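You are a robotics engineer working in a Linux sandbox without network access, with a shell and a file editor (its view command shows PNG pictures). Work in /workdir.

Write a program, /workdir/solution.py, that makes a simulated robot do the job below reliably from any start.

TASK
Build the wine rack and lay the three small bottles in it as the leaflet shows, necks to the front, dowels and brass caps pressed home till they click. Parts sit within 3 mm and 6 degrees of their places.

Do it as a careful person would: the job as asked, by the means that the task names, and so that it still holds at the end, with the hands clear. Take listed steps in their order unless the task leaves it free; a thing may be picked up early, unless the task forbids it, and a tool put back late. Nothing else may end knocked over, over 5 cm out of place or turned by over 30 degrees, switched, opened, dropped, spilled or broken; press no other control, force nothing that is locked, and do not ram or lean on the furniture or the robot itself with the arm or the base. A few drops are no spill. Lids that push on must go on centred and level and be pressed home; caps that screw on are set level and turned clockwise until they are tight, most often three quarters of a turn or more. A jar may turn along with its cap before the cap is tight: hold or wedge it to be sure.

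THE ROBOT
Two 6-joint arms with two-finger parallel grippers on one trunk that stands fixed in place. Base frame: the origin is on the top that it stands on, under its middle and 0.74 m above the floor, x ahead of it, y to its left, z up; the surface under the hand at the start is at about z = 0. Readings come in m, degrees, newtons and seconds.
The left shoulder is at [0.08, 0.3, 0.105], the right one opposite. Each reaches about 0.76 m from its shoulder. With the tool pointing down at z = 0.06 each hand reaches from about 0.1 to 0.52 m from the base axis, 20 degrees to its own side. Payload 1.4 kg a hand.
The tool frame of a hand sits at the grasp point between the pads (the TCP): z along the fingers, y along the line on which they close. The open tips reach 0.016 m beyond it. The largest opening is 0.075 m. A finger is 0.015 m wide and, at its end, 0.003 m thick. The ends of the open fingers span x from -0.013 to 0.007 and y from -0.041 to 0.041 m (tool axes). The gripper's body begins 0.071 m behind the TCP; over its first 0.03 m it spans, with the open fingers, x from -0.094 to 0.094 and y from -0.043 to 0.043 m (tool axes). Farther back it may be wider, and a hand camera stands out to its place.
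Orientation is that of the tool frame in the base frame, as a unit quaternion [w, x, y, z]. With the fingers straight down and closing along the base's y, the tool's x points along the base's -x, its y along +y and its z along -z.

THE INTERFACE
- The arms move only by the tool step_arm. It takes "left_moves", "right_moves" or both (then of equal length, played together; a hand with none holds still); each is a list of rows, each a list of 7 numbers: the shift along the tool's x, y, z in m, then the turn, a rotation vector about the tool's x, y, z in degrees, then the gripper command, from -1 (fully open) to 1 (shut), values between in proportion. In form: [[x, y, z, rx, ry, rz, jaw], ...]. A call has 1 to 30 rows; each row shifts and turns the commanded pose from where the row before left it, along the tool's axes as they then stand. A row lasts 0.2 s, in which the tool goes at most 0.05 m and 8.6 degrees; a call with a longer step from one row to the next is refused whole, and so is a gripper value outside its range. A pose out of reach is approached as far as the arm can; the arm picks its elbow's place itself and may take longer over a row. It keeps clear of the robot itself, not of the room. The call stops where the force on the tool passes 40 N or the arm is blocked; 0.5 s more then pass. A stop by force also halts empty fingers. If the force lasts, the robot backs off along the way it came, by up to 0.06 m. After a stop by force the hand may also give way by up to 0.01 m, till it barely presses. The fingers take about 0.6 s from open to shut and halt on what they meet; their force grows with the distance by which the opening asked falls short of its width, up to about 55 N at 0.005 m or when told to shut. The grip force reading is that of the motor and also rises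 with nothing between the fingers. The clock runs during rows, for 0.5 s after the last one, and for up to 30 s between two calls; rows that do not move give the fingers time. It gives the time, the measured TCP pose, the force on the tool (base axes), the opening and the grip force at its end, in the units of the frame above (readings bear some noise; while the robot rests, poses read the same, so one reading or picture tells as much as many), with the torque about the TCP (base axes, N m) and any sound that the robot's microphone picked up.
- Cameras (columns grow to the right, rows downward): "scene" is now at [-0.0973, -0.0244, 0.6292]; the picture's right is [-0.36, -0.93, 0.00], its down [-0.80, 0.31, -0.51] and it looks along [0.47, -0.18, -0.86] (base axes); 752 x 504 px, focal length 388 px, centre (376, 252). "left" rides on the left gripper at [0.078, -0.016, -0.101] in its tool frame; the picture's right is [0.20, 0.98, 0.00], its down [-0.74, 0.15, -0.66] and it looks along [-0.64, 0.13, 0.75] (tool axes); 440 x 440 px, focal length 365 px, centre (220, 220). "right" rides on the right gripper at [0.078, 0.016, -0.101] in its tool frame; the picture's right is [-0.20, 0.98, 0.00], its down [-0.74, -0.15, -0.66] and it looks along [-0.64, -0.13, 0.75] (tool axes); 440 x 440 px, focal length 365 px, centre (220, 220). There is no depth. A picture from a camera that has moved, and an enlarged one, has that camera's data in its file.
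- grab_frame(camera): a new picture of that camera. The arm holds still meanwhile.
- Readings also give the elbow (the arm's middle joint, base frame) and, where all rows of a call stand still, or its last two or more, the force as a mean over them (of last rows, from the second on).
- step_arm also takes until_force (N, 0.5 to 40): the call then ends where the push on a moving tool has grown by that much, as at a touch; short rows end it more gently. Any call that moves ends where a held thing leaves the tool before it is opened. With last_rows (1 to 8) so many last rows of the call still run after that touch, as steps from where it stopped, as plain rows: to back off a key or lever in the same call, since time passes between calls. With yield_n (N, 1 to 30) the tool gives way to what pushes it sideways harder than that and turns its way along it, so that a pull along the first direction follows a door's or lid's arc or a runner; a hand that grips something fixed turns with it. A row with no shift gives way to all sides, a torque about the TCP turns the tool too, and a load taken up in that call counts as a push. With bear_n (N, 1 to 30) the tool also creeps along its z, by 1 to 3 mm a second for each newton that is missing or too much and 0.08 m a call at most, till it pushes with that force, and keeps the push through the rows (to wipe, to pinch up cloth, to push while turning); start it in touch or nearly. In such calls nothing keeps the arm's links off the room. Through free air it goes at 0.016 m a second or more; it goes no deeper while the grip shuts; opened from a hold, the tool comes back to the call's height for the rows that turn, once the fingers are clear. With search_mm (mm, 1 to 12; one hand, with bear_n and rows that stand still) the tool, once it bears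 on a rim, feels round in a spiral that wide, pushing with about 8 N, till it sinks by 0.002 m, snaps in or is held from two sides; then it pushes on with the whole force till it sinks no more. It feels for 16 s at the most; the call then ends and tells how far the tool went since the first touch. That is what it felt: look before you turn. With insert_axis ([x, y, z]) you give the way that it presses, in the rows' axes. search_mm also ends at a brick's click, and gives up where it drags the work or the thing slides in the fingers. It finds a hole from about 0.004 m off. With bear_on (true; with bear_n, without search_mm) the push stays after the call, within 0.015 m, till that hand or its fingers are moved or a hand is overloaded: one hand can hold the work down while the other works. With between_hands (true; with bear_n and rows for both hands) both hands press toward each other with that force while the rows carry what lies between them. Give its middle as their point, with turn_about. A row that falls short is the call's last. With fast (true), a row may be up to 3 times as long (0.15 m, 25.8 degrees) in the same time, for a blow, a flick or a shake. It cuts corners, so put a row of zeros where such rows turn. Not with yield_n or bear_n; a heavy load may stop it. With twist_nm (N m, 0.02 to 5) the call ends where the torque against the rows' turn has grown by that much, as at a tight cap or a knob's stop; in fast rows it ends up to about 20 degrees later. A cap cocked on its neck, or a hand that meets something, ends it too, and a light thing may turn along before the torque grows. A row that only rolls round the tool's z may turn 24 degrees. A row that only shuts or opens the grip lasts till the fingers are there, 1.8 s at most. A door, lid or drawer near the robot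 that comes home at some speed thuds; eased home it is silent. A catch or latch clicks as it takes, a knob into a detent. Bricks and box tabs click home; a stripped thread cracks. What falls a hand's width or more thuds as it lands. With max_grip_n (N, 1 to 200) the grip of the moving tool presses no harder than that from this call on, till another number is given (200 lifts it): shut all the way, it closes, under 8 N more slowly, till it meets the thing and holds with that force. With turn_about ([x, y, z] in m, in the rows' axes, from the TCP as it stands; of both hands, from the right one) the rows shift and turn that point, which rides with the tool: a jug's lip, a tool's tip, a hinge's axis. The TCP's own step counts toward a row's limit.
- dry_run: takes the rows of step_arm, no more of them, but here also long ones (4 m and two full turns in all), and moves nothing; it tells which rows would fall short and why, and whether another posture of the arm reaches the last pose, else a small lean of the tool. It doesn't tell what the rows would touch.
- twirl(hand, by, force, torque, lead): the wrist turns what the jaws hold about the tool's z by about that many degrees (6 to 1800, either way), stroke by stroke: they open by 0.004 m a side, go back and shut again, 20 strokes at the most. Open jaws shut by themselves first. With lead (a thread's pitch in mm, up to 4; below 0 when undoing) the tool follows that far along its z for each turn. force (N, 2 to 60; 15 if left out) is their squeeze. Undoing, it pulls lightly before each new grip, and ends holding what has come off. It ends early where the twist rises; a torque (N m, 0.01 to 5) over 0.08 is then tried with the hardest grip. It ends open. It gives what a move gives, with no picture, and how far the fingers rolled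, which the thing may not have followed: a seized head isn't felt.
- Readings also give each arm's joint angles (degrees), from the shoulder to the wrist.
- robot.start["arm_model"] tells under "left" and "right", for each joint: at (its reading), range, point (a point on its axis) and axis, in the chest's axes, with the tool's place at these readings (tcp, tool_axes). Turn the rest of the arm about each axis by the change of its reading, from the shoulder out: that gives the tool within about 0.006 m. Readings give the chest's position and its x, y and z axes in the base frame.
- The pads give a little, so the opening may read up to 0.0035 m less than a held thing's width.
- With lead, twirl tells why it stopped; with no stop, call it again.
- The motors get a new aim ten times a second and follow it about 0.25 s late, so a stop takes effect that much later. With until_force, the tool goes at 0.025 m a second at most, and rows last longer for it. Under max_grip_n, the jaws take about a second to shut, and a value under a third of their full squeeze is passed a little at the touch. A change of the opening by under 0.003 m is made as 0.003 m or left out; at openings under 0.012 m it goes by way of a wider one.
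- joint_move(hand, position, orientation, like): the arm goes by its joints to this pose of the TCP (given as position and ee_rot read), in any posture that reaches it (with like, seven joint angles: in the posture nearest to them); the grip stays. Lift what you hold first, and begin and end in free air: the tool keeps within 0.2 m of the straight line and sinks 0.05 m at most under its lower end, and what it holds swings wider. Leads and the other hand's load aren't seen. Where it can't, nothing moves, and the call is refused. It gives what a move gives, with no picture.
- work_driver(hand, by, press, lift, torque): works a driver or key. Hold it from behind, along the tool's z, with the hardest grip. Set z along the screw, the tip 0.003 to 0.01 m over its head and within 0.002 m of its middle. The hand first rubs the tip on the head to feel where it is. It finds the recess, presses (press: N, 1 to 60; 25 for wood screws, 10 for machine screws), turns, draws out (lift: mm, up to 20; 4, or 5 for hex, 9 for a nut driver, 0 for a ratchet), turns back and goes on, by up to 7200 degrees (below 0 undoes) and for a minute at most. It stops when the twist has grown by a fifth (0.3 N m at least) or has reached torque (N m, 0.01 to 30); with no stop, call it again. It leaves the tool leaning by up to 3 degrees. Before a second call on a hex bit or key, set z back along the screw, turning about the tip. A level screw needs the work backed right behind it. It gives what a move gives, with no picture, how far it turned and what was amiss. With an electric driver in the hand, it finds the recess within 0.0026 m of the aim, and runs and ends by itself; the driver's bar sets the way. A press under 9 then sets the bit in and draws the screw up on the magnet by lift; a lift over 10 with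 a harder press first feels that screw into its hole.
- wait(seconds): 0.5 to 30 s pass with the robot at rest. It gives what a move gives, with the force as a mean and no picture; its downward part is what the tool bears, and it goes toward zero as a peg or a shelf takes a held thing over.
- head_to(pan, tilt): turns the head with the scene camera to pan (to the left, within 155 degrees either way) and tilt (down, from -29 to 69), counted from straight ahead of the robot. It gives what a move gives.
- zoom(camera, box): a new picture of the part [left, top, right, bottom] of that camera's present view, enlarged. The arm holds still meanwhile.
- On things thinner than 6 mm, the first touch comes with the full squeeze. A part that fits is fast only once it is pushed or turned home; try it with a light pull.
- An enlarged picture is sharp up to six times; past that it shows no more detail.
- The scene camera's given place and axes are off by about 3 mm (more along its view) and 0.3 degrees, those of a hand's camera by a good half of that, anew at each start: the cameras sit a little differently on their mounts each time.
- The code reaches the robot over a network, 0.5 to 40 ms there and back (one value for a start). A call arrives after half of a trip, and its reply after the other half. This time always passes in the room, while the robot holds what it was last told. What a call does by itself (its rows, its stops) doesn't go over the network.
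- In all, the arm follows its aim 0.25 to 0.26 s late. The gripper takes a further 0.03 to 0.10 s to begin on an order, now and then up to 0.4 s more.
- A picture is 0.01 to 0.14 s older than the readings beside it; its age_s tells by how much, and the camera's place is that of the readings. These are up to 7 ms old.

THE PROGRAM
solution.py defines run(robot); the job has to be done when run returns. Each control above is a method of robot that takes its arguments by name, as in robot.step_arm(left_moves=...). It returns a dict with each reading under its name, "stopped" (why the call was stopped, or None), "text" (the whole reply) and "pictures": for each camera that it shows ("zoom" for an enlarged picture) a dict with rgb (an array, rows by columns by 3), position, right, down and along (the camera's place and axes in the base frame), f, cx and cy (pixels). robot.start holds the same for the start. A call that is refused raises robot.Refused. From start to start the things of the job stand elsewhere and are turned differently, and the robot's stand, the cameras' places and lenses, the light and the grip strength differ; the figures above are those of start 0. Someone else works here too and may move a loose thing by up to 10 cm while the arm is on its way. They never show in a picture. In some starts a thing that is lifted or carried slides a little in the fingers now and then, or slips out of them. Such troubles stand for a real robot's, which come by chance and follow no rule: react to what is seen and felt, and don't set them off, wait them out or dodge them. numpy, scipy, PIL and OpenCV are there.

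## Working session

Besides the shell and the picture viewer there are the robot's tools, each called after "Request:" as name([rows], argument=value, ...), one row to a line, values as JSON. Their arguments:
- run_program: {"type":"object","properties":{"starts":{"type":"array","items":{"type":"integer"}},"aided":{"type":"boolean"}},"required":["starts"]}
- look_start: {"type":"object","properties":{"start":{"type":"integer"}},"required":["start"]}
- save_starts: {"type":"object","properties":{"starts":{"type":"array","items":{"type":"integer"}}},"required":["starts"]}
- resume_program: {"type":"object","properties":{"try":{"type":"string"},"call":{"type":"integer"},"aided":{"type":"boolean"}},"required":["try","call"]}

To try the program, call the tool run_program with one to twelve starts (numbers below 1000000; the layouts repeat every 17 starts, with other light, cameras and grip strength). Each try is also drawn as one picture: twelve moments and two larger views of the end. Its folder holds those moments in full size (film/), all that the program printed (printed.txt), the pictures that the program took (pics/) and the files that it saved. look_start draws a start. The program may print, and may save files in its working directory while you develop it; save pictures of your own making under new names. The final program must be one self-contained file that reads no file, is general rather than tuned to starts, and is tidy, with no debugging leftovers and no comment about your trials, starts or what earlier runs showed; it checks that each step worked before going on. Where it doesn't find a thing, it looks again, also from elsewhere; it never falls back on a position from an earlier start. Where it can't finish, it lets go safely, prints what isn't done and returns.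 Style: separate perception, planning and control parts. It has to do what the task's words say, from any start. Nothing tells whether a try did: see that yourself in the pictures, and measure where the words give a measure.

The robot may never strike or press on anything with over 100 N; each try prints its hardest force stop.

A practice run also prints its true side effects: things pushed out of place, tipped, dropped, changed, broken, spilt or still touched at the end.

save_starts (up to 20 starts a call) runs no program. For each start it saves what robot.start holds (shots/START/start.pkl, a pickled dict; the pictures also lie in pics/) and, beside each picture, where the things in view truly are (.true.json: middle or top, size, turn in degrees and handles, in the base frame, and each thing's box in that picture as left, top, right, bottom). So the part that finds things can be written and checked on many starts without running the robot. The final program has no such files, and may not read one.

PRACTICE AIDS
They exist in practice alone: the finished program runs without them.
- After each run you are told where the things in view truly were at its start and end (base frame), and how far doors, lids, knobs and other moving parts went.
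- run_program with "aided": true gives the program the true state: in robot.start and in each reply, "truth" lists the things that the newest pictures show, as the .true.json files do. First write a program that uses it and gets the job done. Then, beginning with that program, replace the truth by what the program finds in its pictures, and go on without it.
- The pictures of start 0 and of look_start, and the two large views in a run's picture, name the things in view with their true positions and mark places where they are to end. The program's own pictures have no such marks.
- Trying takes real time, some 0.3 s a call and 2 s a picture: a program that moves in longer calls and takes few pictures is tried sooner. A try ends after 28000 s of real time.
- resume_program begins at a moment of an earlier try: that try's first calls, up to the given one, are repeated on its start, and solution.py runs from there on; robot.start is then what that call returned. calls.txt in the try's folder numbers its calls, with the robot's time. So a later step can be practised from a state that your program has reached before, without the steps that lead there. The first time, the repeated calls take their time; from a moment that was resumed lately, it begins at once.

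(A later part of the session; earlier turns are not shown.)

```bash
cd /workdir; ls; wc -l src/*; cat dev/mk.sh
```

```text
__pycache__
dev
layouts.txt
mont.py
pics
runs
shots
solution.py
src
src_bak6
src_bak7
start0
   275 src/10_geometry.py
   181 src/20_models.py
   168 src/30_pictures.py
   250 src/40_belief.py
   147 src/50_search.py
   285 src/55_bench.py
   398 src/60_plan.py
   230 src/70_arm.py
    52 src/75_eyes.py
   317 src/80_skills.py
   237 src/90_job.py
  2540 total
#!/bin/bash
# mk.sh 'dict(stop=4)' builds the dev solution; mk.sh final builds the clean one
cd /workdir
if [ "$1" = final ]; then cat src/[1-9]*.py > solution.py; else (cat src/[1-9]*.py dev/hooks.py; echo "CFG = ${1:-dict()}") > solution.py; fi
python -m py_compile solution.py && echo built
```

```bash
cd /workdir; cat src/90_job.py; cat dev/hooks.py
```

```text
# ======================================================================================
# The job
# ======================================================================================

# Tool poses (x, y, z in m, heading and lean in degrees) from which the hands' cameras overlook the bench
OUTLOOKS = {"right": [(0.27, -0.12, 0.15, 50, 15), (0.24, -0.03, 0.16, 75, 30), (0.27, -0.26, 0.15, -30, 12)],
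            "left": [(0.24, 0.2, 0.16, -30, 15), (0.32, 0.2, 0.16, -85, 15)]}


class Job:
    """Decides what to do next from the state of the bench, and mends what goes wrong."""
    MOST_STEPS, MOST_TROUBLES, MOST_DRAGS = 110, 7, 6

    def __init__(self, robot):
        self.bench = Bench()
        self.skills = Skills(robot, self.bench)
        self.arms, self.eyes = self.skills.arms, self.skills.eyes
        self.tried, self.inspected = {part: [] for part in self.bench.parts}, set()
        self.drags, self.troubles, self.calibrated = 0, 0, False
        self.mishaps = (Missed, robot.Refused, np.linalg.LinAlgError)

    def park(self):
        for arm in sorted(self.arms.values(), key=lambda arm: -np.abs(arm.angles - PARKED[arm.hand]).max()):
            if np.abs(arm.angles - PARKED[arm.hand]).max() > 5 * DEG:
                self.skills.go(arm, PARKED[arm.hand])

    def survey(self):
        """Finds all parts with the scene camera, with the arms out of its way."""
        self.park()
        self.arms["right"].sweep([ASIDE])
        view = self.eyes.mosaic()
        self.bench.review(view, "scene", insist=self.troubles > 2)
        self.inspected.clear()
        self.arms["right"].sweep([[ASIDE[0], PARKED["right"]]])

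    def tour(self):
        """Looks the bench over with the hands' cameras, which also shows how far the arms are off their readings."""
        for hand, outlooks in OUTLOOKS.items():
            arm = self.arms[hand]
            for *point, heading, lean in outlooks:
                T = shift(*point) @ tool_turn(heading * DEG, lean * DEG)
                self.skills.travel(arm, arm.reach(Planner(self.bench).clear_of_all(hand, T)))
                view = self.eyes.shot(hand)
                for part, support in self.bench.look(view, hand).items():
                    if support < GONE:
                        self.bench.refute(part)
                self.bench.search(view, hand, 1.3 if self.calibrated else 1.0)
        self.calibrated = True

    def facing(self):
        """The plinth's pose for building: between the boards, with its front to the robot."""
        boards, now = [board.pose for board in self.bench.known(*BOARDS)], self.bench.plinth.pose
        if len(boards) < 2:
            return level(*now[:2, 3], 0, -np.pi / 2)
        x, y = np.mean([T[:2, 3] for T in boards], 0)
        return level(x - 0.04, y, 0, np.mean([bearing(T[:, 0]) for T in boards]) - np.pi / 2)

    def carry(self, part, goals, place=None):
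        """Makes the next move of a part's route to one of the goal poses; tells whether there is a route."""
        if part.toppled and part not in self.inspected:
            self.inspected.add(part)
            self.skills.inspect(part)
        planner = Planner(self.bench, part)
        if place and part.kind in RAILS and not part.upright:
            goals, place = planner.tipping_places(), None
        _, start, end, last = planner.route(goals, place is not None, self.tried[part])
        if start is None:
            return False
        self.tried[part].append((start.hand, start.grasp))
        arm = self.skills.pick(part, start)
        if last and place:
            self.skills.fit(arm, place)
        else:
            self.skills.put_down(arm, [end.pose])
        return True

    def clear(self, part, keep_out=()):
        """Moves a loose part out of these circles and away from where the plinth is and is to be."""
        keep_out = [*keep_out, *((T[:3, 3], 0.175) for T in (self.bench.plinth.pose, self.facing()))]
        planner = Planner(self.bench, part)
        return self.carry(part, planner.resting_places(part.middle, planner.stances()[0], 8, keep_out))

    def loose(self, *kinds):
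        return [part for part in self.bench.known(*kinds) if part.state == "loose" and part.kind not in ["plinth", *FIXTURES]]

    def adopt(self):
        """Takes on a loose part that is found in a free place."""
        for place in self.bench.free_places():
            for part in self.loose(place.kind):
                aside, up = place.error(inv(self.bench.plinth.pose) @ part.pose)
                if aside < 5 * MM and up < 9 * MM:
                    part.attach(self.bench.plinth, part.pose, spread(1, 1))
                    self.bench.fill(place, part)
                    return True
        return False

    def flaw(self, place):
        """What is amiss with the part in a place, if anything."""
        aside, up = place.error(inv(self.bench.plinth.pose) @ place.part.pose)
        if place.clicks and not place.part.clicked:
            return "did not click"
        if place.clicks and place.part.state == "built in":
            return None
        if up > 2.4 * MM:
            return "is not fully down"
        return "is not square" if aside > (2.2 if place.local[2, 3] < 20 * MM or place.kind in BOTTLES else 4) * MM else None

    def fitted(self, *kinds):
        return [place for place in chain(*self.bench.steps) if place.part and place.part.state == "fitted" and (not kinds or place.kind in kinds)]

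    def mend(self):
        for place in self.fitted():
            if place.mends < 2 and self.flaw(place):
                place.mends += 1
                if hold := Planner(self.bench, place.part).purchase():
                    self.skills.mend(place, hold)
                    return True
        return False

    def make_room(self):
        """Clears the plinth's surroundings and drags it to where the arms work well and its front faces the robot."""
        plinth, places, target = self.bench.plinth, self.bench.free_places(), self.facing()
        now, kinds = plinth.pose, [place.kind for place in places]
        far, askew = norm(now[:2, 3] - target[:2, 3]) > 35 * MM, abs(bearing((inv(target) @ now)[:, 0])) > 10 * DEG
        cramped = far and any(place.kind == "dowel" and cramped_spot((now @ place.local)[:3, 3]) for place in places)
        due = (far or askew) and self.drags < self.MOST_DRAGS and not any(place.part for place in self.bench.steps[2])
        course = drag_course(now, target if due else now)
        for part in self.loose():
            skin = apply(part.pose, part.shape.skin)
            near = min(plinth.shape.distance(apply(inv(T), skin)).min() for T in course) < 8 * MM
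            if near and (part.kind not in kinds or cramped) and self.clear(part):
                return True
        if cramped:
            course = drag_course(now, shift(*(target - now)[:3, 3]) @ now)[:3]
        for place in self.fitted(*(["dowel"] if cramped else RAILS)) if due else ():
            self.drags += 1
            if hold := Planner(self.bench, place.part).handle(course):
                self.skills.drag(place, hold, target)
                return True
        return False

    def build(self):
        """Takes a part to a free place, or else moves something that keeps it from being taken."""
        plinth, places = self.bench.plinth, self.bench.free_places()
        if places[0].kind in ("dowel", "post", "cap"):
            places.sort(key=lambda place: -norm((plinth.pose @ place.local)[:2, 3] - (0.06, -0.3)))
        for place in places:
            home = plinth.pose @ place.local
            for part in sorted(self.loose(place.kind), key=lambda part: (not part.upright, norm(part.middle - home[:3, 3]))):
                if self.carry(part, [home], place):
                    return True
        return any(self.work_free(part) for part in self.loose(*(place.kind for place in places)))

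    def work_free(self, part):
        """Makes room for the fingers at a part, by moving a neighbour or by sliding the part itself."""
        def gap(other):
            return other.shape.distance(apply(inv(other.pose) @ part.pose, part.shape.skin)).min()

        def clear(other):
            return self.clear(other, [(part.middle, part.shape.reach + 0.11)])

        neighbours = sorted((other for other in self.loose() if other is not part and gap(other) < 70 * MM), key=gap)
        if any(Planner(self.bench, part, [other]).holds(part.pose) and clear(other) for other in neighbours):
            return True
        if (part.toppled or part.kind in RAILS) and (plan := Planner(self.bench, part).slide()):
            self.skills.slide(part, *plan)
            return True
        return any(map(clear, neighbours))

    def advance(self):
        """Does the next piece of work; tells whether there was any."""
        bench = self.bench
        if bench.stale:
            self.survey()
        if not self.calibrated:
            self.tour()
            return True
        needed = ["plinth"] + [place.kind for place in bench.free_places()]
        if bench.lost("plinth") or bench.lost(*needed) and not self.loose(*needed):
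            self.tour()
            if bench.lost("plinth") or not self.loose(*needed):
                raise Missed(f"the {bench.lost(*needed)[0].kind} is nowhere to be seen")
        if self.adopt() or self.mend() or bench.free_places() and (self.make_room() or self.build()):
            return True
        if bench.free_places():
            raise Missed(f"there is no way to fit the {bench.free_places()[0].kind}")
        return False

    def free_hands(self):
        """Lifts the hands off what they were at, and sets down what they hold."""
        for arm in self.arms.values():
            if np.abs(arm.angles - PARKED[arm.hand]).max() > 5 * DEG:
                arm.relax()
                with suppress(Missed):
                    self.skills.feel(arm)
                with suppress(Missed):
                    self.skills.rise(arm)
            for _ in range(2):
                if part := arm.load:
                    planner = Planner(self.bench, part)
                    goals = [T for stance in planner.stances() for T in planner.resting_places(part.middle, stance, 8)]
                    with suppress(Missed):
                        self.skills.put_down(arm, goals)
            if arm.load:
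                self.skills.unload(arm)

    def work(self):
        """Goes on till a last survey shows nothing more to do, or too many troubles come in a row."""
        checked = False
        for _ in range(self.MOST_STEPS):
            try:
                if self.troubles:
                    self.free_hands()
                busy, self.troubles = self.advance(), 0
                if checked and not busy:
                    return
                checked = not busy
                self.bench.stale |= checked
            except self.mishaps as trouble:
                print(f"Trouble: {trouble}.")
                self.troubles, self.bench.stale = self.troubles + 1, True
                if self.troubles == self.MOST_TROUBLES:
                    break
        for step in (self.free_hands, self.park):
            with suppress(*self.mishaps):
                step()

    def report(self):
        for place in chain(*self.bench.steps):
            if flaw := self.flaw(place) if place.part else "is not in its place":
                print(f"Not done: a {place.kind} {flaw}.")


def run(robot):
    job = Job(robot)
    job.work()
    job.report()


# ---------------- development hooks ----------------
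import pickle, time, os, sys, traceback, functools, glob
np.set_printoptions(precision=1, suppress=True, linewidth=200)
NAMES = {'limestone plinth': 'plinth', 'two bottle back rail': 'low back rail', 'two bottle neck rail': 'low neck rail', 'one bottle back rail': 'top back rail', 'one bottle neck rail': 'top neck rail', 'brass post cap': 'cap', 'rack post': 'post', 'beech dowel': 'dowel', 'small rose bottle': 'rose', 'small merlot bottle': 'merlot', 'small chardonnay bottle': 'chardonnay'}
class Dev:
    n = 0; t = 0; troubles = 0; robot = None; depth = 0; pics = 0; truth = []; log = None; job = None; heard = []
def say(*a):
    if Dev.log is None: Dev.log = open('dev.txt', 'a')
    print('%d %.0fs' % (Dev.n, Dev.t), ' ' * Dev.depth, *a, file=Dev.log); Dev.log.flush()
class Proxy:
    def __getattr__(self, name):
        if name.startswith('__'): raise AttributeError(name)
        if name in ('start', 'Refused'): return getattr(Dev.robot, name)
        def call(**kw):
            r = getattr(Dev.robot, name)(**kw)
            Dev.n += 1; Dev.t = r.get('t', Dev.t); Dev.last = r if 't' in r else Dev.last
            if r.get('truth'): Dev.truth = r['truth']
            for l in r['text'].splitlines():
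                if l.startswith('heard'): say('!!', l)
            if r.get('stopped'): say('!! stopped', r['stopped'])
            s = dict(r); s['pictures'] = {c: {k: v for k, v in p.items() if k != 'rgb'} for c, p in r.get('pictures', {}).items()}
            with open('log.pkl', 'ab') as f: pickle.dump((Dev.n, name, kw, s), f)
            return r
        return call
def pname(p): return p.kind.replace(' rail', '').replace(' ', '_') + (str([q for q in Dev.job.bench.parts if q.kind == p.kind].index(p)) if p.kind in ('dowel', 'post', 'cap') else '')
def short(a):
    if isinstance(a, Part): return pname(a) + str(np.round(a.middle * 1e3).astype(int))
    if isinstance(a, Hold): return 'hold(%s lean %d x %d z %d slack %.0f cost %.1f head %d roll %d)' % (a.hand, np.degrees(np.arctan2(a.grasp.tool[0, 2], -a.grasp.tool[2, 2])), a.grasp.tool[0, 3] * 1e3, a.grasp.tool[2, 3] * 1e3, a.slack * 1e3, a.cost, np.degrees(bearing(-a.tool[:, 0])), np.degrees(a.tool[2, 1]))
    if isinstance(a, Arm): return a.hand
    if isinstance(a, Place): return 'place(%s %d %d)' % (a.kind, a.local[0, 3] * 1e3, a.local[1, 3] * 1e3)
    return ''
def trace(cls, name, after=None, quiet=False):
    f = getattr(cls, name)
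    @functools.wraps(f)
    def g(self, *a, **k):
        if not quiet: say(name, *map(short, a))
        Dev.depth += 1
        try: r = f(self, *a, **k)
        except Missed as e:
            if not getattr(e, 'said', 0): say('** ', e); e.said = 1; Dev.troubles += 1
            raise
        finally: Dev.depth -= 1
        if after: say(' ' + name + ':', after(self, r, *a, **k))
        return r
    setattr(cls, name, g)
def rel(p):
    pl = Dev.job.bench.plinth; T = inv(pl.pose) @ p.pose
    return '%s at %s ax %s' % (pname(p), T[:3, 3] * 1e3, np.degrees(T[:2, 2]) if p.kind not in BOTTLES else np.degrees(T[[0, 2], 2])) + (' yaw %.1f' % np.degrees(wrap(bearing(T[:, 0]), np.pi)) if p.kind in RAILS else '')
def terr(p):
    c = [q for q in Dev.truth if NAMES.get(q['name']) == p.kind and norm(p.middle - q['centre']) < .02]
    return 'err %s' % ((p.middle - min(c, key=lambda q: norm(p.middle - q['centre']))['centre']) * 1e3) if c else ''
def state(arm):
    return 'F %s gap %.1f ' % (np.array(Dev.last[arm.hand + '_force']), arm.gap * 1e3) + (rel(arm.load) + ' ' + terr(arm.load) if arm.load else 'tool %s' % (arm.tool[:3, 3] * 1e3))
def inhand(arm):
    T = inv(arm.load.offset); return 'inhand %s lean %.1f roll %.1f' % (T[:3, 3] * 1e3, np.degrees(np.arctan2(T[0, 2], -T[2, 2])), np.degrees(T[1, 2]))
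_look = Bench.look
def look(self, view, camera, slide=None):
    before = {p: p.middle for p in self.known()}; t = time.process_time()
    if Dev.keep: pickle.dump((self, camera, slide, View(view.rgb, view.f, view.c, view.T)), open('look%03d.pkl' % Dev.n, 'wb'))
    s = _look(self, view, camera, slide); t = time.process_time() - t
    out = []
    for p, v in s.items():
        if p.kind == 'finger':
            if v < .5: out.append('fin %.2f' % v)
        elif p.state == 'held' or v < .6 or norm(p.middle - before[p]) > .001 or len(s) < 6:
            out.append('%s %.2f' % (pname(p), v) + (' d%s' % ((p.middle - before[p]) * 1e3) if norm(p.middle - before[p]) > .0005 else ''))
    say('look', camera, 'f%d n%d cpu%.1f' % (view.f, len(s), t), '|'.join(out))
    im = view.rgb.copy(); back = inv(self.cameras[camera].pose)
    parts = self.known() + (self.linkages[camera].fingers if camera in SIDE else [])
    cov = [(a, back @ b, c) for a, b, c in self.covers(camera, parts)]; Ms = [(p.shape, back @ p.pose, 0.) for p in parts]
    for i, (sh, M, _) in enumerate(Ms):
        P = apply(M, sh.skin)
        if not (view.inside(view.pixels(P)) & (P[:, 2] > .02)).any(): continue
        X, D, W = visible_edges(view, sh, M, Ms[:i] + Ms[i + 1:] + cov, 4)
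        for u in np.round(project_edges(view, M, X, D)[0]).astype(int): im[u[1], u[0]] = (0, 255, 255)
    cv2.imwrite('v%03d.jpg' % Dev.n, im[..., ::-1], [cv2.IMWRITE_JPEG_QUALITY, 93, cv2.IMWRITE_JPEG_SAMPLING_FACTOR, cv2.IMWRITE_JPEG_SAMPLING_FACTOR_444])
    return s
Bench.look = look
def errors(job):
    out = []
    for q in Dev.truth:
        c = job.bench.known(NAMES.get(q['name'], '?'))
        if c:
            p = min(c, key=lambda p: norm(p.middle - q['centre'])); e = (p.middle - q['centre']) * 1e3
            if norm(e) > 4: out.append('%s %s' % (pname(p), e))
    return ' '.join(out)
for n in ('grip', 'unload', 'put_down', 'thread', 'drag', 'lay', 'mend', 'slide'): trace(Skills, n)
trace(Skills, 'true_up', lambda s, r, arm, *a: state(arm), True)
trace(Bench, 'refute'); trace(Skills, 'inspect', lambda s, r, p: short(p) + ' ' + terr(p))
trace(Job, 'clear')
trace(Skills, 'fit', lambda s, r, arm, place: rel(place.part) + ' ' + terr(place.part) + ' plinth ' + terr(s.bench.plinth) if place.part else 'NOT PLACED')
trace(Skills, 'seat', lambda s, r, arm, *a: state(arm), True)
_refit = Bench.refit
def refit(self, view, camera, part):
    before = part.pose; r = _refit(self, view, camera, part); d = untwist(inv(before) @ part.pose)
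    if norm(d) > 1e-9 or part.state != 'held': say('~~ refit', pname(part), part.state, '%.2f' % r, (part.pose - before)[:3, 3] * 1e3, np.degrees(d[3:]))
    return r
Bench.refit = refit
_see = Skills.see
def see(self, camera, *a, **k):
    try: return _see(self, camera, *a, **k)
    finally:
        if camera in SIDE and self.arms[camera].load: say('  ' + inhand(self.arms[camera]), terr(self.arms[camera].load))
Skills.see = see
trace(Skills, 'see', None, True); trace(Skills, 'go', None, True); trace(Skills, 'pick', None, True)
trace(Arm, 'close', lambda s, r, *a: state(s), True)
trace(Arm, 'land', lambda s, r, *a: state(s), True)
trace(Arm, 'push', lambda s, r, *a: '%.0f ' % a[2] + state(s), True)
trace(Arm, 'haul', lambda s, r, T, *a: 'miss %s %.1fdeg ' % ((T[:3, 3] - s.tool[:3, 3]) * 1e3, np.degrees(untwist(T @ inv(s.tool))[5])) + state(s), True)
trace(Arm, 'aim', lambda s, r, *a, **k: 'off %.1f ' % (r[1] * 1e3) + state(s), True)
trace(Job, 'survey', lambda s, r: 'lost %s ' % [p.kind for p in s.bench.lost()] + errors(s))
trace(Job, 'tour', lambda s, r: ' '.join('%s off %s cam %s' % (h, np.degrees(s.bench.belief.mean[s.bench.linkages[h].offsets]), s.bench.belief.mean[s.bench.cameras[h].block][:3] * 1e3) for h in SIDE))
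trace(Job, 'free_hands')
_advance = Job.advance
class Stop(Exception): pass
def advance(self):
    tried, self.tried, mishaps, self.mishaps = self.tried, {}, self.mishaps, None
    for v in self.eyes.lenses.values(): v.cache = {}; v.__dict__.pop('tone', None)
    with open('state%03d.pkl' % Dev.n, 'wb') as f: pickle.dump({'job': self, 'n': Dev.n}, f)
    self.tried, self.mishaps = tried, mishaps
    done = sum(bool(p.part) for s in self.bench.steps for p in s)
    say('== advance', done, 'cpu %.0f' % time.process_time(), errors(self))
    if done >= CFG.get('stop', 99) or Dev.troubles >= CFG.get('troubles', 99): raise Stop()
    for p in self.fitted():
        if self.flaw(p) and p.mends < 2: say('?? flaw', self.flaw(p), rel(p.part), terr(p.part))
    return _advance(self)
Job.advance = advance
_sweep = Arm.sweep
def sweep(self, legs, *a, **k):
    """drop test: opens the jaws part way along a carry"""
    drops = CFG.get('drops')
    if drops and self.load and self.load.state == 'held':
        if not hasattr(Dev, 'rng'):
            Dev.rng = np.random.default_rng(int(abs(Dev.robot.start['pictures']['scene']['position'][0]) * 1e7)); Dev.plan = {kinds: n for kinds, n in drops}
        for kinds in Dev.plan:
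            if any(s in self.load.kind for s in kinds.split()) and Dev.plan[kinds] > 0 and Dev.rng.random() < .6:
                Dev.plan[kinds] -= 1; follow = self.follow
                def cut(path, **kw):
                    del self.follow; n = max(2, int(len(path) * Dev.rng.uniform(.15, .95))); cmds = self.lead(path)
                    say('DROP', short(self.load), 'at', apply(self.linkage.at(path[n - 1]) @ self.load.offset, self.load.shape.middle) * 1e3)
                    self.send(cmds + cmds[-1:], [self.jaw] * max(n - 1, 1) + [jaw_for(self.width + .02)] * (len(cmds) + 1 - max(n - 1, 1)))
                self.follow = cut; break
    return _sweep(self, legs, *a, **k)
Arm.sweep = sweep
trace(Job, 'advance', None, True)
class Unp(pickle.Unpickler):
    def find_class(self, m, n): return globals()[n] if n in globals() and isinstance(globals()[n], type) and not m.startswith(('numpy', 'scipy')) else super().find_class(m, n)
_run = run
def run(robot):
    Dev.robot, Dev.last, Dev.keep = robot, robot.start, CFG.get('keep')
    pickle.dump(dict(robot.start), open('start.pkl', 'wb'))
    if __name__ not in sys.modules or not hasattr(sys.modules[__name__], 'Job'):
        import types; m = types.ModuleType(__name__); m.__dict__.update(globals()); sys.modules[__name__] = m
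    try:
        if robot.start.get('t', 1) > 0 and 'resume' in CFG:
            d = Unp(open(CFG['resume'], 'rb')).load(); job = Dev.job = d['job']; Dev.n = d['n']
            job.tried = {p: [] for p in job.bench.parts}; job.mishaps = (Missed, robot.Refused)
            for p in job.bench.parts: p.shape = SHAPES[p.kind]
            for l in job.bench.linkages.values(): l.barred = getattr(l, 'barred', [])
            if 'exec' in CFG: exec(CFG['exec'], globals(), {'job': job})
            job.work(); job.report()
        else:
            init = Job.__init__
            def hooked(self, r): Dev.job = self; init(self, r)
            Job.__init__ = hooked
            _run(Proxy())
    except Stop: pass
    except Exception: say(traceback.format_exc()); print(traceback.format_exc()[-600:])
    job = Dev.job
    print('done', sum(bool(p.part) for s in job.bench.steps for p in s), 'troubles', Dev.troubles, 't', Dev.t, 'cpu %.0f' % time.process_time(), 'MB', __import__('resource').getrusage(0).ru_maxrss // 1024)
```

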